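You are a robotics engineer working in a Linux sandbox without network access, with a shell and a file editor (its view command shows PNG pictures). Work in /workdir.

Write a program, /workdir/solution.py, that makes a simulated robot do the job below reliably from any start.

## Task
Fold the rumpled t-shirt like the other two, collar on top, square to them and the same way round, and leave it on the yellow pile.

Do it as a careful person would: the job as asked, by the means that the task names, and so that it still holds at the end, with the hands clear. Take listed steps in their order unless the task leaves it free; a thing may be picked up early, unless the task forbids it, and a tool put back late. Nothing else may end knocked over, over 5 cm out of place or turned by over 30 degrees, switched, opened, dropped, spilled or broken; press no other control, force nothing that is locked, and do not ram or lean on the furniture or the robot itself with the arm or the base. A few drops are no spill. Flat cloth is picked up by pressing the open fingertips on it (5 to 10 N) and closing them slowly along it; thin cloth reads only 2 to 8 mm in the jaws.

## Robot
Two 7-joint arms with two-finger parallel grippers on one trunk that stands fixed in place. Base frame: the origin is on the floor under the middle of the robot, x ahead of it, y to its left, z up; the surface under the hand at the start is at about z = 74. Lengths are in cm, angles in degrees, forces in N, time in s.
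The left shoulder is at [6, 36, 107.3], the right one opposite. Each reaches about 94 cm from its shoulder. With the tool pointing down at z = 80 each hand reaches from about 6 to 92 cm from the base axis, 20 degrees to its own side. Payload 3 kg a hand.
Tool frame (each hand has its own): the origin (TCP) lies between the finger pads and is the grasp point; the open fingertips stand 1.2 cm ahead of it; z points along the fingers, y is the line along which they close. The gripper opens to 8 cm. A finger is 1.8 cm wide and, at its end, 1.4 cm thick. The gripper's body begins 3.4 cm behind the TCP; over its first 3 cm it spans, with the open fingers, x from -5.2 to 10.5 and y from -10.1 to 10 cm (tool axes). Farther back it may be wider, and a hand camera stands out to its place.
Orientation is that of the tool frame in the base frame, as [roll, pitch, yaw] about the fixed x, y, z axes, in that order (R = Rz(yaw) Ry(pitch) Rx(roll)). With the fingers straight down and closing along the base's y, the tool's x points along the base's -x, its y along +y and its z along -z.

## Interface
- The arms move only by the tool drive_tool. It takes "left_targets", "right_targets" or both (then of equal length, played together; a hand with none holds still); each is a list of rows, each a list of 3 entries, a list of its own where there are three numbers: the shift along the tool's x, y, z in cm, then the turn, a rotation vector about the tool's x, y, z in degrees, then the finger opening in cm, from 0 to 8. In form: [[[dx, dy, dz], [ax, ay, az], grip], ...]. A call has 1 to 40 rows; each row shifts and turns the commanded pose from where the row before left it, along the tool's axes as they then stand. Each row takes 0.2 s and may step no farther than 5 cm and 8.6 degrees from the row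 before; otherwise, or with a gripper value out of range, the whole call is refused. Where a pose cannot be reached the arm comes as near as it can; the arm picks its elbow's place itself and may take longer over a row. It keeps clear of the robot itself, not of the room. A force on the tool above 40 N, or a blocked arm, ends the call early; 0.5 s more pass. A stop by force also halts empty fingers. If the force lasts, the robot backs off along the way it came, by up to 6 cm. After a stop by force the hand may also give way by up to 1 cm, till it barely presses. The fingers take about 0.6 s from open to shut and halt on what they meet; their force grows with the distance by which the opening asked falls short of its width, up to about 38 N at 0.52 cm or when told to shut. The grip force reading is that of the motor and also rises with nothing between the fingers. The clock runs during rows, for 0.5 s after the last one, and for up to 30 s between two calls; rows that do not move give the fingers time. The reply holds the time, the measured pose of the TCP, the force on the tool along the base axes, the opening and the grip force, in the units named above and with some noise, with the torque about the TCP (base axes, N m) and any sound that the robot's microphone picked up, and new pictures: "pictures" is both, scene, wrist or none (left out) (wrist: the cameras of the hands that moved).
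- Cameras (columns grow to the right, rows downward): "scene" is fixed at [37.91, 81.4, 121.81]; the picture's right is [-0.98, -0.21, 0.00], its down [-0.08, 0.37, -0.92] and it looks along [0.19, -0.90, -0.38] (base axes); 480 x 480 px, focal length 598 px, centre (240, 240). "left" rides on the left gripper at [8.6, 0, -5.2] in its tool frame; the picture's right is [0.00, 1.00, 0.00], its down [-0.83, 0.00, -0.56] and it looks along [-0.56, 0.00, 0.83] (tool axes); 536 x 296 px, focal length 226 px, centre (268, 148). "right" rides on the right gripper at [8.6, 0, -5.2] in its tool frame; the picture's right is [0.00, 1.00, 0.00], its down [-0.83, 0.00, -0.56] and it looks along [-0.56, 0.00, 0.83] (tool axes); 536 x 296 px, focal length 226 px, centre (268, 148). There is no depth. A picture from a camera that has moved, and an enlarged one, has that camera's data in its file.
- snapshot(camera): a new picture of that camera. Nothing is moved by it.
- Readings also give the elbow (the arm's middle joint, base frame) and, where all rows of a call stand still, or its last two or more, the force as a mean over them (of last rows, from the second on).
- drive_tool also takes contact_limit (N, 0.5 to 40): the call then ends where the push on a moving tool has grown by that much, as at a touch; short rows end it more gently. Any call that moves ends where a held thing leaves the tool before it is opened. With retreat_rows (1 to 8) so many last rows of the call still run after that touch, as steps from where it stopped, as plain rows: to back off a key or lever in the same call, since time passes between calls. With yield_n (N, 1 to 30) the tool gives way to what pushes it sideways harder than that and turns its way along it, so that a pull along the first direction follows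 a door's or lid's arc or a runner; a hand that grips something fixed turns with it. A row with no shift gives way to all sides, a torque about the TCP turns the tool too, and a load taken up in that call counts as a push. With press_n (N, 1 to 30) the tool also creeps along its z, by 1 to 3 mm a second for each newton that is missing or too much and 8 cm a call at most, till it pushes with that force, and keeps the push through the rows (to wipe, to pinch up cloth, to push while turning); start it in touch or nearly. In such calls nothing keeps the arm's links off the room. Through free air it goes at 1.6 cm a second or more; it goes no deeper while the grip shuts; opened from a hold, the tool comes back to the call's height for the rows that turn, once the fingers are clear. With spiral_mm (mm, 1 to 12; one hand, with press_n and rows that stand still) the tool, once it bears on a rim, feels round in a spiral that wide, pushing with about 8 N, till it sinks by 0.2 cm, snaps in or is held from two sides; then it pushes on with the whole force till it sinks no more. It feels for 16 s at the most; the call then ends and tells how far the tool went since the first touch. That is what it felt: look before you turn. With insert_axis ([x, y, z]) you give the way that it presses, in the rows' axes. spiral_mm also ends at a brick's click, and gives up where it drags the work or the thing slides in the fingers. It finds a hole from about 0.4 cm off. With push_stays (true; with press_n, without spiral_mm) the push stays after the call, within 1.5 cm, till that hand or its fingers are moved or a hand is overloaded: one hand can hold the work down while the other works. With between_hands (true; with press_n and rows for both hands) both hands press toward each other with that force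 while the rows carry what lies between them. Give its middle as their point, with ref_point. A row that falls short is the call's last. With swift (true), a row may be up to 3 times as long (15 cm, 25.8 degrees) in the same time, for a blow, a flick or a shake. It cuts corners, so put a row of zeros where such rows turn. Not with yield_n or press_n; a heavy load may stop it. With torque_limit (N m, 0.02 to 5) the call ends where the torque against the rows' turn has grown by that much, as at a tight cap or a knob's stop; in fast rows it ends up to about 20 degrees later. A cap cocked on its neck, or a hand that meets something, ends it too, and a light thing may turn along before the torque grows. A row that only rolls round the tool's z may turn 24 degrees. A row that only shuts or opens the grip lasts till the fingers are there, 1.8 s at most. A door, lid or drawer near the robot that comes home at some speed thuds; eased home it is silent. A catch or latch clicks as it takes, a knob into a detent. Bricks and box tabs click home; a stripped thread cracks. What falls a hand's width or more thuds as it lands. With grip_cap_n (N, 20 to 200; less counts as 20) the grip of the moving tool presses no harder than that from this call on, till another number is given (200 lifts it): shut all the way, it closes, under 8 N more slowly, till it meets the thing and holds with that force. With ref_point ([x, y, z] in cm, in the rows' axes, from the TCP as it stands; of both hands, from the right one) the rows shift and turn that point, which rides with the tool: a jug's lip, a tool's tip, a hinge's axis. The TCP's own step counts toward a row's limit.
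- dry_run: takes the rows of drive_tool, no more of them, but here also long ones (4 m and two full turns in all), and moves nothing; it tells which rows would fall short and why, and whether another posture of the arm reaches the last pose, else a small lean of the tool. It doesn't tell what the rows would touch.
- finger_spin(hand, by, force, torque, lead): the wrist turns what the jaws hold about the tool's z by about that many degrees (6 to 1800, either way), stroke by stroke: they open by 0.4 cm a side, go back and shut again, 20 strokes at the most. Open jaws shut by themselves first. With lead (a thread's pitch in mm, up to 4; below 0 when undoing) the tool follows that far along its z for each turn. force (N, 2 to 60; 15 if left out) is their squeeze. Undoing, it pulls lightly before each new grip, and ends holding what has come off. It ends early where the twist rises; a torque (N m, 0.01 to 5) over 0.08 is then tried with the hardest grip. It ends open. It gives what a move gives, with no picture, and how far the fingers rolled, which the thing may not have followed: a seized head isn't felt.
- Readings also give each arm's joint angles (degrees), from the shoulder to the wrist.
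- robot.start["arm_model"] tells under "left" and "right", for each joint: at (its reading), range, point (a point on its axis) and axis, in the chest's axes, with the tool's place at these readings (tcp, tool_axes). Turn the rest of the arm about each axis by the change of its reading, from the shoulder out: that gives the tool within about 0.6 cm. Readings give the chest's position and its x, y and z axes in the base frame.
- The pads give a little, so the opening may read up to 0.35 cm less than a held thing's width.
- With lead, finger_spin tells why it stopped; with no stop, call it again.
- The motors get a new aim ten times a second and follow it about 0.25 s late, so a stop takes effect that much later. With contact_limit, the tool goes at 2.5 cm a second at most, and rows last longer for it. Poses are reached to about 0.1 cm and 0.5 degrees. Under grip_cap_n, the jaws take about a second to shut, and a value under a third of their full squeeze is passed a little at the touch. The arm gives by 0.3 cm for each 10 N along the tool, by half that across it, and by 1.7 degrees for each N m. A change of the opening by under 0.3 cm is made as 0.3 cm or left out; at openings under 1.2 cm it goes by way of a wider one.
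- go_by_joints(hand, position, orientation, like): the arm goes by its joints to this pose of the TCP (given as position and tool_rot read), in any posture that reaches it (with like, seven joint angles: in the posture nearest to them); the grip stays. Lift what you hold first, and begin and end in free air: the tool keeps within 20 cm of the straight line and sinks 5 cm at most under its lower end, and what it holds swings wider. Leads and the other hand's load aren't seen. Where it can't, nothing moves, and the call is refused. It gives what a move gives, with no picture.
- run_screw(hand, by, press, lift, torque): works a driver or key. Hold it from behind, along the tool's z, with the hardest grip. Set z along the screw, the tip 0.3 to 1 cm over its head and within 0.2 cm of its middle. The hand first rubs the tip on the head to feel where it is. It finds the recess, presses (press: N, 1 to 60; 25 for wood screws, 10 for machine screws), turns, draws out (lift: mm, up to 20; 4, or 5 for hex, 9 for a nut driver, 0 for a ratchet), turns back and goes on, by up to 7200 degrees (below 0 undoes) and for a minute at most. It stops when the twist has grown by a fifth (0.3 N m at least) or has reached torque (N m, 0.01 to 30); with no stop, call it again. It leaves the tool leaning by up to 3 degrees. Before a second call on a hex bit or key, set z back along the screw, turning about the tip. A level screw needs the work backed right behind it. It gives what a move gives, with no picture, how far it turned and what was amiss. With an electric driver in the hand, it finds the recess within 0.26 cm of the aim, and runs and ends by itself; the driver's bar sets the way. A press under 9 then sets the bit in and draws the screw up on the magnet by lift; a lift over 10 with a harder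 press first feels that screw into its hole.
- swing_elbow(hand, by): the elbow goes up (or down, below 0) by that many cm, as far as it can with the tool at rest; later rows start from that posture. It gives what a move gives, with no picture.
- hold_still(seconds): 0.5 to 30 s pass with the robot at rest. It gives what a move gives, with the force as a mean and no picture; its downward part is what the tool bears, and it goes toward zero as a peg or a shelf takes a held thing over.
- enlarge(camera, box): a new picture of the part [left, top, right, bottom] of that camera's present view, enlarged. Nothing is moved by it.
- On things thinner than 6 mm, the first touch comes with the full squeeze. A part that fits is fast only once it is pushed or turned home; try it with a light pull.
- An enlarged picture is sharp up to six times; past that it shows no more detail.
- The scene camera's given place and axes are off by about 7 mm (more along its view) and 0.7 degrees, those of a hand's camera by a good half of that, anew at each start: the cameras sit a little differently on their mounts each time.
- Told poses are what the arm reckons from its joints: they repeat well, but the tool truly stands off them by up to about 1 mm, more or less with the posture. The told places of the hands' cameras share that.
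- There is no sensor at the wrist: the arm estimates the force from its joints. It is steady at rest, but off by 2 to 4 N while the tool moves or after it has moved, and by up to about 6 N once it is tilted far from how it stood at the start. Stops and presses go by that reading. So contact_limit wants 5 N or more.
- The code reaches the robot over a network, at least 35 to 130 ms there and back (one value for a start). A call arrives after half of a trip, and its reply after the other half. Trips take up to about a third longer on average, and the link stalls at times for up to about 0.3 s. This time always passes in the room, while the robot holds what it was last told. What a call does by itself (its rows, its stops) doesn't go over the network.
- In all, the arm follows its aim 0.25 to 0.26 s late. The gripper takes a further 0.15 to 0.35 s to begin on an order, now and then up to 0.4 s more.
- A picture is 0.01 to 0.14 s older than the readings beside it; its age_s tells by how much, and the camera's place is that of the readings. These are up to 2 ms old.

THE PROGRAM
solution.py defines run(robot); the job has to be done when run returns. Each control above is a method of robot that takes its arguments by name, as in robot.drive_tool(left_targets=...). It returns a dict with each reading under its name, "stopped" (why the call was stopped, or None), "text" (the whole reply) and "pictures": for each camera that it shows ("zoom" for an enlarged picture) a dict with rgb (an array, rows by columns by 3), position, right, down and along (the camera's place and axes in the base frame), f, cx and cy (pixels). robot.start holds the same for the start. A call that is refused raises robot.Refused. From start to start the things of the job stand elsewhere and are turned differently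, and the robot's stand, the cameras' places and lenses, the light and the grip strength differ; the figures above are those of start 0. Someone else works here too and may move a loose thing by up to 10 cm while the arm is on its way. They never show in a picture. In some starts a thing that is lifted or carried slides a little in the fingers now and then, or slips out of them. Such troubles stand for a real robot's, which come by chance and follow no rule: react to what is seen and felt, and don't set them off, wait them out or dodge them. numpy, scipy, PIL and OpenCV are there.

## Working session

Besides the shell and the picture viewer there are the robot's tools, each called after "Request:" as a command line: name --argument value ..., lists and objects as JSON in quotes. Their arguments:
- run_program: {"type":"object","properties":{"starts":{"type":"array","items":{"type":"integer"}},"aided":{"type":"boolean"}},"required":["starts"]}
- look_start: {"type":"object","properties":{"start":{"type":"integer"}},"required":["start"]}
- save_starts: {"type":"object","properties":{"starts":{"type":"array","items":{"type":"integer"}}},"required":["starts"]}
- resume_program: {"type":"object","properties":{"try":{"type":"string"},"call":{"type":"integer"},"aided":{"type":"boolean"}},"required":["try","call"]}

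Start 0 reads:
clock: 0.0
left_position: [59.31, 31.12, 106.84]
left_tool_rot: [180.0, 0.0, -179.9]
left_force: [0.0, 0.0, 0.0]
left_moment: [0.0, 0.0, 0.0]
left_grip_width: 8.0
left_finger_force: 0.1
left_joint angles: [3.9, -1.9, 1.3, 121.2, 0.1, 60.6, 5.2]
left_elbow: [13.2, 35.31, 139.18]
right_position: [61.37, -20.95, 110.69]
right_tool_rot: [-180.0, 0.0, -179.9]
right_force: [0.0, 0.0, 0.0]
right_moment: [0.0, 0.0, 0.0]
right_grip_width: 8.0
right_finger_force: 0.1
right_joint angles: [10.7, 3.1, 4.6, 109.4, -0.3, 67.5, 15.4]
right_elbow: [15.6, -33.5, 138.4]
chest position: [-0.0, -0.01, 107.3]
chest axes: [[1.0, 0.0004, 0.0], [-0.0004, 1.0, 0.0], [0.0, 0.0, 1.0]]
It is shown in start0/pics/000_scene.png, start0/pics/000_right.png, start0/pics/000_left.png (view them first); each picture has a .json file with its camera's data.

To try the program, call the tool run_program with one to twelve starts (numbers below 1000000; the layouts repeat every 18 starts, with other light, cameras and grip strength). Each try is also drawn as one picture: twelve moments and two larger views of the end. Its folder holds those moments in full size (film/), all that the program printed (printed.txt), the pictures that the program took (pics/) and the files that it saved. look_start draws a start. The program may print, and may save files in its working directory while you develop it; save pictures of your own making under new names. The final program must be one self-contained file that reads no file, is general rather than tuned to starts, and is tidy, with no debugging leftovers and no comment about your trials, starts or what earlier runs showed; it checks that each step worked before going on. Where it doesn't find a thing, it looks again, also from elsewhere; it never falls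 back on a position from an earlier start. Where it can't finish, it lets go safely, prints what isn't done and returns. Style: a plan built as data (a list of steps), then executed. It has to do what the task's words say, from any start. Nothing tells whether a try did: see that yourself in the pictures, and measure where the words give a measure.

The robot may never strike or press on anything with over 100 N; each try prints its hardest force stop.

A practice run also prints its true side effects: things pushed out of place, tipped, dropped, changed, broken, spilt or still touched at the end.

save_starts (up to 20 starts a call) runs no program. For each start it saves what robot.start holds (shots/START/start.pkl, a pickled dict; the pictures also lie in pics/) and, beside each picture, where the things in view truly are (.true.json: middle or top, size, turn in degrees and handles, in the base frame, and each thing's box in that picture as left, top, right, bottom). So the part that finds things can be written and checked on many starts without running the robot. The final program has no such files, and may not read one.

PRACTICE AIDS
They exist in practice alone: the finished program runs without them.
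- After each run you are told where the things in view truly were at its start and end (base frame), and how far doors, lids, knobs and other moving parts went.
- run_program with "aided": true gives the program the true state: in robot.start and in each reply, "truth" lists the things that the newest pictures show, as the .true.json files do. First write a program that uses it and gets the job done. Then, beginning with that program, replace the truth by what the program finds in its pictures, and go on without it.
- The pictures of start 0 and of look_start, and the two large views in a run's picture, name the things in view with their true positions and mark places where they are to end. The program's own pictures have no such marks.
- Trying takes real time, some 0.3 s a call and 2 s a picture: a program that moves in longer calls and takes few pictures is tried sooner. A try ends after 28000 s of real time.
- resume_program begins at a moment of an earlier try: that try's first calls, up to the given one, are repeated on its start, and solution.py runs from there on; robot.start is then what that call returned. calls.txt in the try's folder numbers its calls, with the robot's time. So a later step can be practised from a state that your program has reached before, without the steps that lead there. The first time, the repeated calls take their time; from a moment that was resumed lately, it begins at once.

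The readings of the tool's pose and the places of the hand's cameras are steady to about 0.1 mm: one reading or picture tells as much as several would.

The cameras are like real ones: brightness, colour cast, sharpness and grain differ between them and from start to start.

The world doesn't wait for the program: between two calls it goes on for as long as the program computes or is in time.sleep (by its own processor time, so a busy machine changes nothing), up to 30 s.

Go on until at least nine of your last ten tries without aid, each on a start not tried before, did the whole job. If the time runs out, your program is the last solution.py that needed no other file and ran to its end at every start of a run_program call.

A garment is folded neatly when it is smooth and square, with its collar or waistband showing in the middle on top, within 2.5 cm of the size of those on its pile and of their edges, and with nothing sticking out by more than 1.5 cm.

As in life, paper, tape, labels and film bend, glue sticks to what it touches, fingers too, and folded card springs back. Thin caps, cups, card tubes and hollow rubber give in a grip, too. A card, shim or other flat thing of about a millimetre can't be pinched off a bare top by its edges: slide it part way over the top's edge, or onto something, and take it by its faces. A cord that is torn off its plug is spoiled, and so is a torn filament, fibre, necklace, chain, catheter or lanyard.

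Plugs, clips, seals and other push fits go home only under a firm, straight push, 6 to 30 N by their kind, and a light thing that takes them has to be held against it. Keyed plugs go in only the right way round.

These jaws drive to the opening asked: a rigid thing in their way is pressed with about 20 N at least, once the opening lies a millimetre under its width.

```bash
cd /workdir; ls -laR . | head -50; cat start0/pics/*.json; nproc; free -g; python3 -V; pip list 2>/dev/null
```

```text
.:
total 16
drwxr-xr-x  4 agent agent 4096 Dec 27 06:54 .
drwxr-xr-x 22 root  root  4096 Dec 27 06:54 ..
drwxr-xr-x  2 agent agent 4096 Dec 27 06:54 pics
drwxr-xr-x  3 agent agent 4096 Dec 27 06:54 start0

./pics:
total 8
drwxr-xr-x 2 agent agent 4096 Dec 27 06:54 .
drwxr-xr-x 4 agent agent 4096 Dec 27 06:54 ..

./start0:
total 12
drwxr-xr-x 3 agent agent 4096 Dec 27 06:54 .
drwxr-xr-x 4 agent agent 4096 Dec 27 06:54 ..
drwxr-xr-x 2 agent agent 4096 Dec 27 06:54 pics

./start0/pics:
total 652
drwxr-xr-x 2 agent agent   4096 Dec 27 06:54 .
drwxr-xr-x 3 agent agent   4096 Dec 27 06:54 ..
-rw-r--r-- 1 agent agent    192 Jan  1  1970 000_left.json
-rw-r--r-- 1 agent agent 165777 Jan  1  1970 000_left.png
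-rw-r--r-- 1 agent agent    194 Jan  1  1970 000_right.json
-rw-r--r-- 1 agent agent 183754 Jan  1  1970 000_right.png
-rw-r--r-- 1 agent agent    195 Jan  1  1970 000_scene.json
-rw-r--r-- 1 agent agent 294469 Jan  1  1970 000_scene.png
{"position": [50.6, 31.17, 112.03], "right": [-0.0027, 1.0, -0.0013], "down": [0.8265, 0.0029, 0.5629], "along": [0.5629, 0.0004, -0.8265], "f": 226.3, "cx": 268.0, "cy": 148.0, "age_s": 0.05}{"position": [52.82, -21.01, 115.97], "right": [-0.0018, 1.0, -0.0009], "down": [0.8265, 0.0019, 0.5628], "along": [0.5628, 0.0003, -0.8265], "f": 226.3, "cx": 268.0, "cy": 148.0, "age_s": 0.03}{"position": [37.91, 81.4, 121.81], "right": [-0.9783, -0.2072, 0.0], "down": [-0.0789, 0.3726, -0.9246], "along": [0.1916, -0.9046, -0.3809], "f": 598.3, "cx": 240.0, "cy": 240.0, "age_s": 0.03}2
               total        used        free      shared  buff/cache   available
Mem:               3           0           3           0           0           3
Swap:              0           0           0
Python 3.13.15
```

View /workdir/start0/pics/000_scene.png

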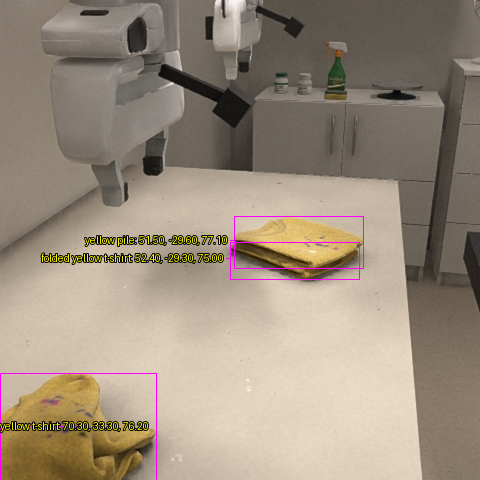

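View /workdir/start0/pics/000_right.png

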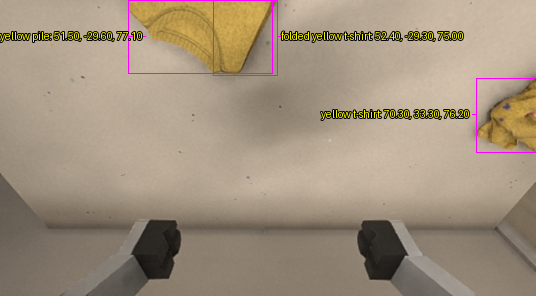

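View /workdir/start0/pics/000_left.png

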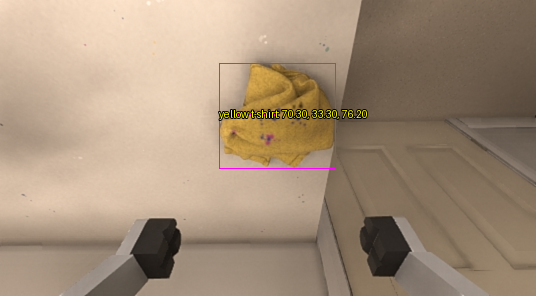

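Request:
save_starts --starts '[0,1,2,3,4,5,6,7,8,9,10,11,12,13,14,15,16,17]'

```text
shots/0: start.pkl, pics/000_scene.true.json, pics/000_right.true.json, pics/000_left.true.json
shots/1: start.pkl, pics/000_scene.true.json, pics/000_right.true.json, pics/000_left.true.json
shots/2: start.pkl, pics/000_scene.true.json, pics/000_right.true.json, pics/000_left.true.json
shots/3: start.pkl, pics/000_scene.true.json, pics/000_right.true.json, pics/000_left.true.json
shots/4: start.pkl, pics/000_scene.true.json, pics/000_right.true.json, pics/000_left.true.json
shots/5: start.pkl, pics/000_scene.true.json, pics/000_right.true.json, pics/000_left.true.json
shots/6: start.pkl, pics/000_scene.true.json, pics/000_right.true.json, pics/000_left.true.json
shots/7: start.pkl, pics/000_scene.true.json, pics/000_right.true.json, pics/000_left.true.json
shots/8: start.pkl, pics/000_scene.true.json, pics/000_right.true.json, pics/000_left.true.json
shots/9: start.pkl, pics/000_scene.true.json, pics/000_right.true.json, pics/000_left.true.json
shots/10: start.pkl, pics/000_scene.true.json, pics/000_right.true.json, pics/000_left.true.json
shots/11: start.pkl, pics/000_scene.true.json, pics/000_right.true.json, pics/000_left.true.json
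shots/12: start.pkl, pics/000_scene.true.json, pics/000_right.true.json, pics/000_left.true.json
shots/13: start.pkl, pics/000_scene.true.json, pics/000_right.true.json, pics/000_left.true.json
shots/14: start.pkl, pics/000_scene.true.json, pics/000_right.true.json, pics/000_left.true.json
shots/15: start.pkl, pics/000_scene.true.json, pics/000_right.true.json, pics/000_left.true.json
shots/16: start.pkl, pics/000_scene.true.json, pics/000_right.true.json, pics/000_left.true.json
shots/17: start.pkl, pics/000_scene.true.json, pics/000_right.true.json, pics/000_left.true.json
```

```bash
cd /workdir; python3 -c "
import numpy, scipy, cv2, PIL
print(numpy.__version__, scipy.__version__, cv2.__version__, PIL.__version__)
import pkgutil
print([m.name for m in pkgutil.iter_modules()][:400])
"; which gcc g++ cc clang
```

```text
2.3.5 1.16.1 4.12.0 12.3.0
['cv2', 'robot_link', '__future__', '__hello__', '__phello__', '_aix_support', '_android_support', '_apple_support', '_collections_abc', '_colorize', '_compat_pickle', '_compression', '_ios_support', '_markupbase', '_opcode_metadata', '_osx_support', '_py_abc', '_pydatetime', '_pydecimal', '_pyio', '_pylong', '_pyrepl', '_sitebuiltins', '_strptime', '_sysconfigdata__linux_x86_64-linux-gnu', '_threading_local', '_weakrefset', 'abc', 'antigravity', 'argparse', 'ast', 'asyncio', 'base64', 'bdb', 'bisect', 'bz2', 'cProfile', 'calendar', 'cmd', 'code', 'codecs', 'codeop', 'collections', 'colorsys', 'compileall', 'concurrent', 'configparser', 'contextlib', 'contextvars', 'copy', 'copyreg', 'csv', 'ctypes', 'curses', 'dataclasses', 'datetime', 'dbm', 'decimal', 'difflib', 'dis', 'doctest', 'email', 'encodings', 'ensurepip', 'enum', 'filecmp', 'fileinput', 'fnmatch', 'fractions', 'ftplib', 'functools', 'genericpath', 'getopt', 'getpass',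 'gettext', 'glob', 'graphlib', 'gzip', 'hashlib', 'heapq', 'hmac', 'html', 'http', 'idlelib', 'imaplib', 'importlib', 'inspect', 'io', 'ipaddress', 'json', 'keyword', 'linecache', 'locale', 'logging', 'lzma', 'mailbox', 'mimetypes', 'modulefinder', 'multiprocessing', 'netrc', 'ntpath', 'nturl2path', 'numbers', 'opcode', 'operator', 'optparse', 'os', 'pathlib', 'pdb', 'pickle', 'pickletools', 'pkgutil', 'platform', 'plistlib', 'poplib', 'posixpath', 'pprint', 'profile', 'pstats', 'pty', 'py_compile', 'pyclbr', 'pydoc', 'pydoc_data', 'queue', 'quopri', 'random', 're', 'reprlib', 'rlcompleter', 'runpy', 'sched', 'secrets', 'selectors', 'shelve', 'shlex', 'shutil', 'signal', 'site', 'smtplib', 'socket', 'socketserver', 'sqlite3', 'sre_compile', 'sre_constants', 'sre_parse', 'ssl', 'stat', 'statistics', 'string', 'stringprep', 'struct', 'subprocess', 'symtable', 'sysconfig', 'tabnanny', 'tarfile', 'tempfile', 'test', 'textwrap', 'this', 'threading', 'timeit', 'tkinter', 'token', 'tokenize', 'tomllib', 'trace', 'traceback', 'tracemalloc', 'tty', 'turtle', 'turtledemo', 'types', 'typing', 'unittest', 'urllib', 'uuid', 'venv', 'warnings', 'wave', 'weakref', 'webbrowser', 'wsgiref', 'xml', 'xmlrpc', 'zipapp', 'zipfile', 'zipimport', 'zoneinfo', '_asyncio', '_bisect', '_blake2', '_bz2', '_codecs_cn', '_codecs_hk', '_codecs_iso2022', '_codecs_jp', '_codecs_kr', '_codecs_tw', '_contextvars', '_csv', '_ctypes', '_ctypes_test', '_curses', '_curses_panel', '_datetime', '_dbm', '_decimal', '_elementtree', '_gdbm', '_hashlib', '_heapq', '_interpchannels', '_interpqueues', '_interpreters', '_json', '_lsprof', '_lzma', '_md5', '_multibytecodec', '_multiprocessing', '_opcode', '_pickle', '_posixshmem', '_posixsubprocess', '_queue', '_random', '_sha1', '_sha2', '_sha3', '_socket', '_sqlite3',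 '_ssl', '_statistics', '_struct', '_testbuffer', '_testcapi', '_testclinic', '_testclinic_limited', '_testexternalinspection', '_testimportmultiple', '_testinternalcapi', '_testlimitedcapi', '_testmultiphase', '_testsinglephase', '_uuid', '_xxtestfuzz', '_zoneinfo', 'array', 'binascii', 'cmath', 'fcntl', 'grp', 'math', 'mmap', 'pyexpat', 'readline', 'resource', 'select', 'syslog', 'termios', 'unicodedata', 'xxlimited', 'xxlimited_35', 'xxsubtype', 'zlib', 'OpenGL', 'PIL', 'absl', 'etils', 'fsspec', 'glfw', 'importlib_resources', 'mujoco', 'numpy', 'scipy', 'typing_extensions', 'zipp']which: no gcc in (/usr/local/sbin:/usr/local/bin:/usr/sbin:/usr/bin:/sbin:/bin)
which: no g++ in (/usr/local/sbin:/usr/local/bin:/usr/sbin:/usr/bin:/sbin:/bin)
which: no cc in (/usr/local/sbin:/usr/local/bin:/usr/sbin:/usr/bin:/sbin:/bin)
which: no clang in (/usr/local/sbin:/usr/local/bin:/usr/sbin:/usr/bin:/sbin:/bin)
```

```bash
cd /workdir; for i in 0 1 2 3 4 5 6 7 8 9 10 11 12 13 14 15 16 17; do echo "== $i"; python3 - <<E
import json,pickle
s=pickle.load(open('shots/$i/start.pkl','rb'))
seen={}
for c in ('scene','left','right'):
    t=json.load(open(f'shots/$i/pics/000_{c}.true.json'))
    if $i==0 and c=='scene': print(t)
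    for x in (t if isinstance(t,list) else t.get('things',t)):
        seen[x['name']]={k:v for k,v in x.items() if k not in('name','box')}
for k,v in seen.items(): print(k,v)
print(s['left_position'],s['right_position'],s['chest position'])
E
done; python3 -c "
import pickle
s=pickle.load(open('/workdir/shots/0/start.pkl','rb'))
for k,v in s.items():
    if k!='pictures': print(k,':',v)
"
```

```text
== 0
{'time_s': 0.0, 'things': [{'name': 'yellow pile', 'top': [52.2, -29.4, 78.0], 'size': [25.0, 29.0], 'yaw': -122.0}, {'name': 'yellow t-shirt', 'centre': [70.3, 33.3, 76.2], 'corners': [[60.1, 28.8, 75.1], [77.4, 22.6, 74.5], [81.0, 36.5, 75.5], [68.7, 42.7, 75.7]], 'top_z': 80.5, 'own_corners': [[75.0, 36.3, 74.3], [69.9, 32.7, 74.2], [66.2, 39.0, 74.1], [76.2, 22.5, 74.2]], 'lies_open': 0.22, 'neck': [66.2, 29.2, 74.2], 'box': [0, 373, 156, 480]}, {'name': 'yellow pile', 'centre': [51.5, -29.6, 77.1], 'size': [18.9, 22.9, 2.1], 'yaw': -121.0, 'tilt': 0, 'foot_top_z': [76.1, 78.2], 'box': [234, 216, 363, 268]}, {'name': 'folded yellow t-shirt', 'centre': [52.4, -29.3, 75.0], 'size': [18.9, 22.9, 2.1], 'yaw': -123.0, 'tilt': 0, 'foot_top_z': [73.8, 76.2], 'box': [230, 242, 359, 279]}]}
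yellow pile {'centre': [51.5, -29.6, 77.1], 'size': [18.9, 22.9, 2.1], 'yaw': -121.0, 'tilt': 0, 'foot_top_z': [76.1, 78.2]}
yellow t-shirt {'centre': [70.3, 33.3, 76.2], 'corners': [[60.1, 28.8, 75.1], [77.4, 22.6, 74.5], [81.0, 36.5, 75.5], [68.7, 42.7, 75.7]], 'top_z': 80.5, 'own_corners': [[75.0, 36.3, 74.3], [69.9, 32.7, 74.2], [66.2, 39.0, 74.1], [76.2, 22.5, 74.2]], 'lies_open': 0.22, 'neck': [66.2, 29.2, 74.2]}
folded yellow t-shirt {'centre': [52.4, -29.3, 75.0], 'size': [18.9, 22.9, 2.1], 'yaw': -123.0, 'tilt': 0, 'foot_top_z': [73.8, 76.2]}
[59.31, 31.12, 106.84] [61.37, -20.95, 110.69] [-0.0, -0.01, 107.3]
== 1
yellow pile {'centre': [55.0, -22.1, 77.1], 'size': [18.9, 22.9, 2.1], 'yaw': -61.0, 'tilt': 0, 'foot_top_z': [76.1, 78.2]}
yellow t-shirt {'centre': [68.4, 38.2, 76.2], 'corners': [[58.8, 32.6, 75.1], [76.7, 28.4, 74.6], [78.7, 42.7, 75.5], [65.7, 47.4, 75.7]], 'top_z': 80.5, 'own_corners': [[72.7, 41.8, 74.3], [68.1, 37.6, 74.2], [63.6, 43.4, 74.1], [75.5, 28.2, 74.2]], 'lies_open': 0.22, 'neck': [64.8, 33.7, 74.2]}
folded yellow t-shirt {'centre': [55.7, -21.6, 75.0], 'size': [18.9, 22.9, 2.1], 'yaw': -64.0, 'tilt': 0, 'foot_top_z': [73.8, 76.2]}
[57.95, 33.75, 108.82] [63.54, -17.77, 110.4] [-0.0, -0.0, 107.31]
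== 2
yellow pile {'centre': [64.0, -38.4, 77.1], 'size': [18.9, 22.9, 2.1], 'yaw': -57.0, 'tilt': 0, 'foot_top_z': [76.1, 78.2]}
yellow t-shirt {'centre': [70.8, 23.4, 76.2], 'corners': [[60.3, 19.9, 75.1], [76.7, 12.0, 74.5], [81.8, 25.5, 75.5], [70.1, 32.9, 75.6]], 'top_z': 80.5, 'own_corners': [[75.8, 25.9, 74.3], [70.4, 22.8, 74.2], [67.3, 29.5, 74.1], [75.6, 12.1, 74.2]], 'lies_open': 0.22, 'neck': [66.3, 19.8, 74.2]}
folded yellow t-shirt {'centre': [64.5, -37.8, 75.0], 'size': [18.9, 22.9, 2.1], 'yaw': -60.0, 'tilt': 0, 'foot_top_z': [73.8, 76.2]}
[56.16, 13.41, 109.96] [63.94, -27.4, 105.01] [-0.0, 0.0, 107.31]
== 3
yellow pile {'top': [57.1, -65.8, 78.0], 'size': [25.0, 29.0], 'yaw': -65.0}
yellow t-shirt {'centre': [67.7, -5.4, 76.2], 'corners': [[58.0, -10.8, 75.1], [75.6, -15.6, 74.5], [78.2, -1.3, 75.5], [65.3, 3.8, 75.7]], 'top_z': 80.5, 'own_corners': [[72.1, -2.0, 74.3], [67.4, -6.1, 74.2], [63.2, -0.1, 74.1], [74.5, -15.7, 74.1]], 'lies_open': 0.22, 'neck': [64.0, -9.8, 74.2]}
[54.88, -10.08, 106.07] [33.03, -42.31, 109.94] [0.01, 0.02, 107.31]
== 4
yellow pile {'centre': [60.7, -36.2, 77.1], 'size': [18.9, 22.9, 2.1], 'yaw': -62.0, 'tilt': 0, 'foot_top_z': [76.1, 78.2]}
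yellow t-shirt {'centre': [74.3, 27.3, 76.2], 'corners': [[63.7, 24.1, 75.0], [80.0, 15.8, 74.5], [85.4, 29.2, 75.5], [73.9, 36.8, 75.6]], 'top_z': 80.5, 'own_corners': [[79.3, 29.7, 74.3], [73.9, 26.7, 74.2], [70.9, 33.5, 74.1], [78.9, 15.9, 74.1]], 'lies_open': 0.22, 'neck': [69.8, 23.8, 74.2]}
folded yellow t-shirt {'centre': [61.3, -35.7, 75.0], 'size': [18.9, 22.9, 2.1], 'yaw': -64.0, 'tilt': 0, 'foot_top_z': [73.8, 76.2]}
[49.64, 17.3, 102.08] [60.86, -28.74, 107.57] [-0.01, -0.01, 107.29]
== 5
yellow pile {'centre': [51.3, -34.0, 77.1], 'size': [18.9, 22.9, 2.1], 'yaw': -85.0, 'tilt': 0, 'foot_top_z': [76.1, 78.2]}
yellow t-shirt {'centre': [64.2, 20.4, 76.2], 'corners': [[53.2, 19.4, 75.1], [67.5, 8.0, 74.5], [75.4, 20.0, 75.5], [65.7, 29.8, 75.7]], 'top_z': 80.5, 'own_corners': [[69.6, 21.8, 74.3], [63.7, 20.0, 74.2], [62.2, 27.1, 74.1], [66.4, 8.3, 74.2]], 'lies_open': 0.22, 'neck': [59.1, 17.9, 74.2]}
folded yellow t-shirt {'centre': [52.5, -33.2, 75.0], 'size': [18.9, 22.9, 2.1], 'yaw': -87.0, 'tilt': 0, 'foot_top_z': [73.8, 76.2]}
[49.82, 13.04, 102.74] [54.53, -23.31, 106.21] [-0.01, 0.01, 107.28]
== 6
yellow pile {'centre': [57.4, -18.3, 77.1], 'size': [18.9, 22.9, 2.1], 'yaw': -106.0, 'tilt': 0, 'foot_top_z': [76.1, 78.2]}
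yellow t-shirt {'centre': [73.0, 36.0, 76.2], 'corners': [[62.1, 33.9, 75.1], [77.5, 23.9, 74.5], [84.2, 36.7, 75.5], [73.6, 45.5, 75.7]], 'top_z': 80.5, 'own_corners': [[78.3, 37.9, 74.3], [72.6, 35.5, 74.2], [70.3, 42.5, 74.1], [76.3, 24.2, 74.1]], 'lies_open': 0.22, 'neck': [68.1, 33.0, 74.2]}
folded yellow t-shirt {'centre': [58.4, -18.2, 75.0], 'size': [18.9, 22.9, 2.1], 'yaw': -109.0, 'tilt': 0, 'foot_top_z': [73.8, 76.2]}
[46.74, 24.18, 106.5] [65.35, -12.48, 107.58] [-0.0, 0.0, 107.31]
== 7
yellow pile {'centre': [61.3, -20.0, 77.1], 'size': [18.9, 22.9, 2.1], 'yaw': -66.0, 'tilt': 0, 'foot_top_z': [76.1, 78.2]}
yellow t-shirt {'centre': [74.5, 48.4, 76.2], 'corners': [[64.0, 44.8, 75.0], [80.5, 37.0, 74.5], [85.5, 50.6, 75.5], [73.7, 57.9, 75.6]], 'top_z': 80.5, 'own_corners': [[79.4, 51.0, 74.3], [74.1, 47.8, 74.2], [70.9, 54.5, 74.1], [79.4, 37.1, 74.1]], 'lies_open': 0.22, 'neck': [70.1, 44.7, 74.2]}
folded yellow t-shirt {'centre': [62.1, -19.3, 75.0], 'size': [18.9, 22.9, 2.1], 'yaw': -69.0, 'tilt': 0, 'foot_top_z': [73.8, 76.2]}
[44.69, 30.51, 101.2] [40.81, -4.38, 105.93] [0.02, 0.0, 107.29]
== 8
yellow pile {'centre': [63.2, -21.7, 77.1], 'size': [18.9, 22.9, 2.1], 'yaw': -80.0, 'tilt': 0, 'foot_top_z': [76.1, 78.2]}
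yellow t-shirt {'centre': [78.3, 34.7, 76.2], 'corners': [[69.2, 28.4, 75.1], [87.3, 25.5, 74.6], [88.2, 39.9, 75.5], [74.9, 43.6, 75.7]], 'top_z': 80.5, 'own_corners': [[82.3, 38.6, 74.3], [78.1, 34.1, 74.2], [73.2, 39.6, 74.1], [86.2, 25.3, 74.2]], 'lies_open': 0.22, 'neck': [75.1, 29.9, 74.2]}
folded yellow t-shirt {'centre': [64.3, -20.5, 75.0], 'size': [18.9, 22.9, 2.1], 'yaw': -83.0, 'tilt': 0, 'foot_top_z': [73.8, 76.2]}
[59.49, 27.46, 105.4] [51.65, -15.95, 104.73] [-0.01, -0.01, 107.27]
== 9
yellow pile {'centre': [65.7, -31.3, 77.1], 'size': [18.9, 22.9, 2.1], 'yaw': -85.0, 'tilt': 0, 'foot_top_z': [76.1, 78.2]}
yellow t-shirt {'centre': [76.0, 33.2, 76.2], 'corners': [[65.0, 31.6, 75.0], [79.8, 20.9, 74.5], [87.2, 33.3, 75.5], [77.0, 42.6, 75.7]], 'top_z': 80.5, 'own_corners': [[81.3, 34.8, 74.3], [75.5, 32.7, 74.2], [73.6, 39.8, 74.1], [78.7, 21.2, 74.2]], 'lies_open': 0.22, 'neck': [70.9, 30.3, 74.2]}
folded yellow t-shirt {'centre': [66.9, -30.6, 75.0], 'size': [18.9, 22.9, 2.1], 'yaw': -88.0, 'tilt': 0, 'foot_top_z': [73.8, 76.2]}
[46.93, 25.16, 104.74] [61.54, -24.43, 108.34] [0.01, -0.02, 107.29]
== 10
yellow pile {'centre': [57.6, -43.6, 77.1], 'size': [18.9, 22.9, 2.1], 'yaw': -86.0, 'tilt': 0, 'foot_top_z': [76.1, 78.2]}
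yellow t-shirt {'centre': [67.7, 16.2, 76.2], 'corners': [[56.7, 17.4, 75.0], [68.4, 3.4, 74.5], [78.6, 13.6, 75.5], [71.0, 25.2, 75.6]], 'top_z': 80.5, 'own_corners': [[73.3, 16.5, 74.3], [67.1, 15.9, 74.2], [67.0, 23.2, 74.1], [67.4, 3.9, 74.2]], 'lies_open': 0.22, 'neck': [62.1, 14.7, 74.2]}
folded yellow t-shirt {'centre': [58.9, -43.0, 75.0], 'size': [18.9, 22.9, 2.1], 'yaw': -89.0, 'tilt': 0, 'foot_top_z': [73.8, 76.2]}
[53.04, 13.09, 101.73] [43.56, -33.76, 102.89] [0.02, -0.01, 107.31]
== 11
yellow pile {'centre': [66.8, -29.0, 77.1], 'size': [18.9, 22.9, 2.1], 'yaw': -68.0, 'tilt': 0, 'foot_top_z': [76.1, 78.2]}
yellow t-shirt {'centre': [81.7, 33.6, 76.2], 'corners': [[71.1, 30.3, 75.0], [87.5, 22.1, 74.5], [92.7, 35.5, 75.5], [81.2, 43.1, 75.6]], 'top_z': 80.5, 'own_corners': [[86.7, 36.0, 74.3], [81.3, 33.0, 74.2], [78.3, 39.8, 74.1], [86.3, 22.2, 74.1]], 'lies_open': 0.22, 'neck': [77.2, 30.0, 74.2]}
folded yellow t-shirt {'centre': [67.6, -28.1, 75.0], 'size': [18.9, 22.9, 2.1], 'yaw': -71.0, 'tilt': 0, 'foot_top_z': [73.8, 76.2]}
[56.22, 26.1, 104.75] [55.11, -20.82, 106.77] [-0.0, 0.01, 107.3]
== 12
yellow pile {'centre': [51.1, -31.8, 77.1], 'size': [18.9, 22.9, 2.1], 'yaw': -83.0, 'tilt': 0, 'foot_top_z': [76.1, 78.2]}
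yellow t-shirt {'centre': [71.5, 33.3, 76.2], 'corners': [[61.4, 28.6, 75.1], [78.7, 22.6, 74.6], [82.2, 36.6, 75.5], [69.7, 42.7, 75.7]], 'top_z': 80.5, 'own_corners': [[76.1, 36.4, 74.3], [71.1, 32.7, 74.2], [67.3, 39.0, 74.1], [77.5, 22.6, 74.2]], 'lies_open': 0.22, 'neck': [67.4, 29.2, 74.2]}
folded yellow t-shirt {'centre': [52.3, -30.8, 75.0], 'size': [18.9, 22.9, 2.1], 'yaw': -86.0, 'tilt': 0, 'foot_top_z': [73.8, 76.2]}
[54.45, 20.62, 111.47] [65.98, -22.41, 104.71] [0.01, 0.01, 107.3]
== 13
yellow pile {'centre': [55.4, -35.6, 77.1], 'size': [18.9, 22.9, 2.1], 'yaw': -86.0, 'tilt': 0, 'foot_top_z': [76.1, 78.2]}
yellow t-shirt {'centre': [73.8, 32.0, 76.2], 'corners': [[63.7, 27.5, 75.1], [80.9, 21.3, 74.5], [84.5, 35.2, 75.5], [72.1, 41.4, 75.7]], 'top_z': 80.5, 'own_corners': [[78.5, 35.0, 74.3], [73.4, 31.4, 74.2], [69.7, 37.7, 74.1], [79.7, 21.2, 74.2]], 'lies_open': 0.22, 'neck': [69.7, 27.9, 74.2]}
folded yellow t-shirt {'centre': [56.7, -34.9, 75.0], 'size': [18.9, 22.9, 2.1], 'yaw': -88.0, 'tilt': 0, 'foot_top_z': [73.8, 76.2]}
[49.55, 15.4, 104.26] [55.86, -20.0, 103.16] [-0.0, 0.01, 107.3]
== 14
yellow pile {'centre': [48.0, -18.6, 77.1], 'size': [18.9, 22.9, 2.1], 'yaw': -69.0, 'tilt': 0, 'foot_top_z': [76.1, 78.2]}
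yellow t-shirt {'centre': [64.1, 38.1, 76.2], 'corners': [[53.8, 34.0, 75.1], [70.8, 27.1, 74.5], [75.0, 40.9, 75.5], [62.9, 47.6, 75.6]], 'top_z': 80.5, 'own_corners': [[68.9, 40.9, 74.3], [63.8, 37.5, 74.2], [60.2, 44.0, 74.1], [69.6, 27.1, 74.1]], 'lies_open': 0.22, 'neck': [59.9, 34.2, 74.2]}
folded yellow t-shirt {'centre': [48.8, -17.8, 75.0], 'size': [18.9, 22.9, 2.1], 'yaw': -72.0, 'tilt': 0, 'foot_top_z': [73.8, 76.2]}
[56.25, 31.61, 109.17] [55.31, -11.75, 103.51] [0.01, 0.01, 107.29]
== 15
yellow pile {'centre': [65.5, -33.6, 77.1], 'size': [18.9, 22.9, 2.1], 'yaw': -98.0, 'tilt': 0, 'foot_top_z': [76.1, 78.2]}
yellow t-shirt {'centre': [81.4, 20.5, 76.2], 'corners': [[70.4, 18.8, 75.1], [85.3, 8.2, 74.5], [92.6, 20.7, 75.5], [82.3, 29.9, 75.6]], 'top_z': 80.5, 'own_corners': [[86.7, 22.1, 74.3], [80.9, 20.0, 74.2], [78.9, 27.1, 74.1], [84.2, 8.5, 74.1]], 'lies_open': 0.22, 'neck': [76.3, 17.6, 74.2]}
folded yellow t-shirt {'centre': [66.5, -34.0, 75.0], 'size': [18.9, 22.9, 2.1], 'yaw': -100.0, 'tilt': 0, 'foot_top_z': [73.8, 76.2]}
[53.61, 13.78, 108.92] [61.88, -31.97, 102.39] [-0.0, -0.0, 107.32]
== 16
yellow pile {'centre': [48.5, -40.6, 77.1], 'size': [18.9, 22.9, 2.1], 'yaw': -67.0, 'tilt': 0, 'foot_top_z': [76.1, 78.2]}
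yellow t-shirt {'centre': [64.3, 25.8, 76.2], 'corners': [[53.2, 25.6, 75.1], [66.6, 13.1, 74.5], [75.4, 24.5, 75.5], [66.5, 35.0, 75.7]], 'top_z': 80.5, 'own_corners': [[69.8, 26.7, 74.3], [63.7, 25.3, 74.2], [62.8, 32.6, 74.1], [65.5, 13.5, 74.2]], 'lies_open': 0.22, 'neck': [58.9, 23.6, 74.2]}
folded yellow t-shirt {'centre': [49.2, -39.8, 75.0], 'size': [18.9, 22.9, 2.1], 'yaw': -70.0, 'tilt': 0, 'foot_top_z': [73.8, 76.2]}
[53.81, 11.7, 103.8] [53.48, -32.37, 103.15] [0.0, 0.0, 107.29]
== 17
yellow pile {'centre': [67.1, -31.2, 77.1], 'size': [18.9, 22.9, 2.1], 'yaw': -86.0, 'tilt': 0, 'foot_top_z': [76.1, 78.2]}
yellow t-shirt {'centre': [76.8, 22.6, 76.2], 'corners': [[65.9, 20.7, 75.1], [81.0, 10.5, 74.5], [88.0, 23.1, 75.5], [77.6, 32.1, 75.7]], 'top_z': 80.5, 'own_corners': [[82.1, 24.4, 74.3], [76.4, 22.1, 74.2], [74.3, 29.2, 74.1], [79.9, 10.7, 74.2]], 'lies_open': 0.22, 'neck': [71.9, 19.7, 74.2]}
folded yellow t-shirt {'centre': [68.4, -30.6, 75.0], 'size': [18.9, 22.9, 2.1], 'yaw': -89.0, 'tilt': 0, 'foot_top_z': [73.8, 76.2]}
[53.76, 16.69, 102.78] [54.67, -25.44, 107.43] [-0.0, -0.01, 107.3]
stopped : None
text : clock: 0.0
left_position: [59.31, 31.12, 106.84]
left_tool_rot: [180.0, 0.0, -179.9]
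left_force: [0.0, 0.0, 0.0]
left_moment: [0.0, 0.0, 0.0]
left_grip_width: 8.0
left_finger_force: 0.1
left_joint angles: [3.9, -1.9, 1.3, 121.2, 0.1, 60.6, 5.2]
left_elbow: [13.2, 35.31, 139.18]
right_position: [61.37, -20.95, 110.69]
right_tool_rot: [-180.0, 0.0, -179.9]
right_force: [0.0, 0.0, 0.0]
right_moment: [0.0, 0.0, 0.0]
right_grip_width: 8.0
right_finger_force: 0.1
right_joint angles: [10.7, 3.1, 4.6, 109.4, -0.3, 67.5, 15.4]
right_elbow: [15.6, -33.5, 138.4]
chest position: [-0.0, -0.01, 107.3]
chest axes: [[1.0, 0.0004, 0.0], [-0.0004, 1.0, 0.0], [0.0, 0.0, 1.0]]
clock : 0.0
left_position : [59.31, 31.12, 106.84]
left_tool_rot : [180.0, 0.0, -179.9]
left_force : [0.0, 0.0, 0.0]
left_moment : [0.0, 0.0, 0.0]
left_grip_width : 8.0
left_finger_force : 0.1
left_joint angles : [3.9, -1.9, 1.3, 121.2, 0.1, 60.6, 5.2]
left_elbow : [13.2, 35.31, 139.18]
right_position : [61.37, -20.95, 110.69]
right_tool_rot : [-180.0, 0.0, -179.9]
right_force : [0.0, 0.0, 0.0]
right_moment : [0.0, 0.0, 0.0]
right_grip_width : 8.0
right_finger_force : 0.1
right_joint angles : [10.7, 3.1, 4.6, 109.4, -0.3, 67.5, 15.4]
right_elbow : [15.6, -33.5, 138.4]
chest position : [-0.0, -0.01, 107.3]
chest axes : [[1.0, 0.0004, 0.0], [-0.0004, 1.0, 0.0], [0.0, 0.0, 1.0]]
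arm_model : {'left': {'at': [3.93, -1.86, 1.29, 121.17, 0.1, 60.64, 5.24], 'range': [[-164.0, 164.0], [-99.0, 99.0], [-164.0, 164.0], [6.0, 174.0], [-164.0, 164.0], [-33.0, 179.0], [-209.0, 119.0]], 'point': [[6.0, 36.0, 0.0], [6.0, 36.0, 0.0], [4.98, 36.07, 31.58], [13.19, 35.32, 31.85], [50.56, 31.92, 20.25], [50.56, 31.92, 20.25], [59.33, 31.12, 9.55]], 'axis': [[0.0, 0.0, -1.0], [0.0685, 0.9977, 0.0], [0.0324, -0.0022, -0.9995], [0.0909, 0.9959, 0.0007], [-0.8684, 0.0789, 0.4895], [0.0901, 0.9959, -0.0007], [-0.0007, 0.0008, 1.0]], 'slides': [False, False, False, False, False, False, False], 'tcp': [59.34, 31.11, -0.45], 'tool_axes': [[-1.0, -0.0012, -0.0007], [-0.0012, 1.0, -0.0008], [0.0007, -0.0008, -1.0]]}, 'right': {'at': [10.68, 3.05, 4.61, 109.39, -0.29, 67.55, 15.36], 'range': [[-164.0, 164.0], [-99.0, 99.0], [-164.0, 164.0], [6.0, 174.0], [-164.0, 164.0], [-33.0, 179.0], [-209.0, 119.0]], 'point': [[6.0, -36.0, 0.0], [6.0, -36.0, 0.0], [7.65, -35.69, 31.56], [15.6, -33.52, 31.12], [52.87, -23.3, 24.09], [52.87, -23.3, 24.09], [61.36, -20.97, 13.39]], 'axis': [[0.0, 0.0, 1.0], [-0.1853, 0.9827, 0.0], [0.0524, 0.0099, 0.9986], [-0.2635, 0.9647, 0.0043], [0.8912, 0.2451, -0.3816], [-0.2654, 0.9641, -0.0005], [0.0005, -0.0004, -1.0]], 'slides': [False, False, False, False, False, False, False], 'tcp': [61.36, -20.98, 3.39], 'tool_axes': [[-1.0, -0.0005, -0.0005], [-0.0005, 1.0, -0.0004], [0.0005, -0.0004, -1.0]]}}
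```

```bash
cd /workdir; mkdir -p view; python3 - <<E
from PIL import Image
import pickle
for g in range(3):
    W=Image.new('RGB',(2*(400+360),3*400))
    for j in range(6):
        i=g*6+j
        s=pickle.load(open(f'shots/{i}/start.pkl','rb'))['pictures']
        x=(j%2)*760;y=(j//2)*400
        W.paste(Image.fromarray(s['scene']['rgb']).resize((400,400)),(x,y))
        W.paste(Image.fromarray(s['left']['rgb']).resize((360,199)),(x+400,y))
        W.paste(Image.fromarray(s['right']['rgb']).resize((360,199)),(x+400,y+200))
    W.save(f'view/starts{g}.png')
E
```

```text
(no output)
```

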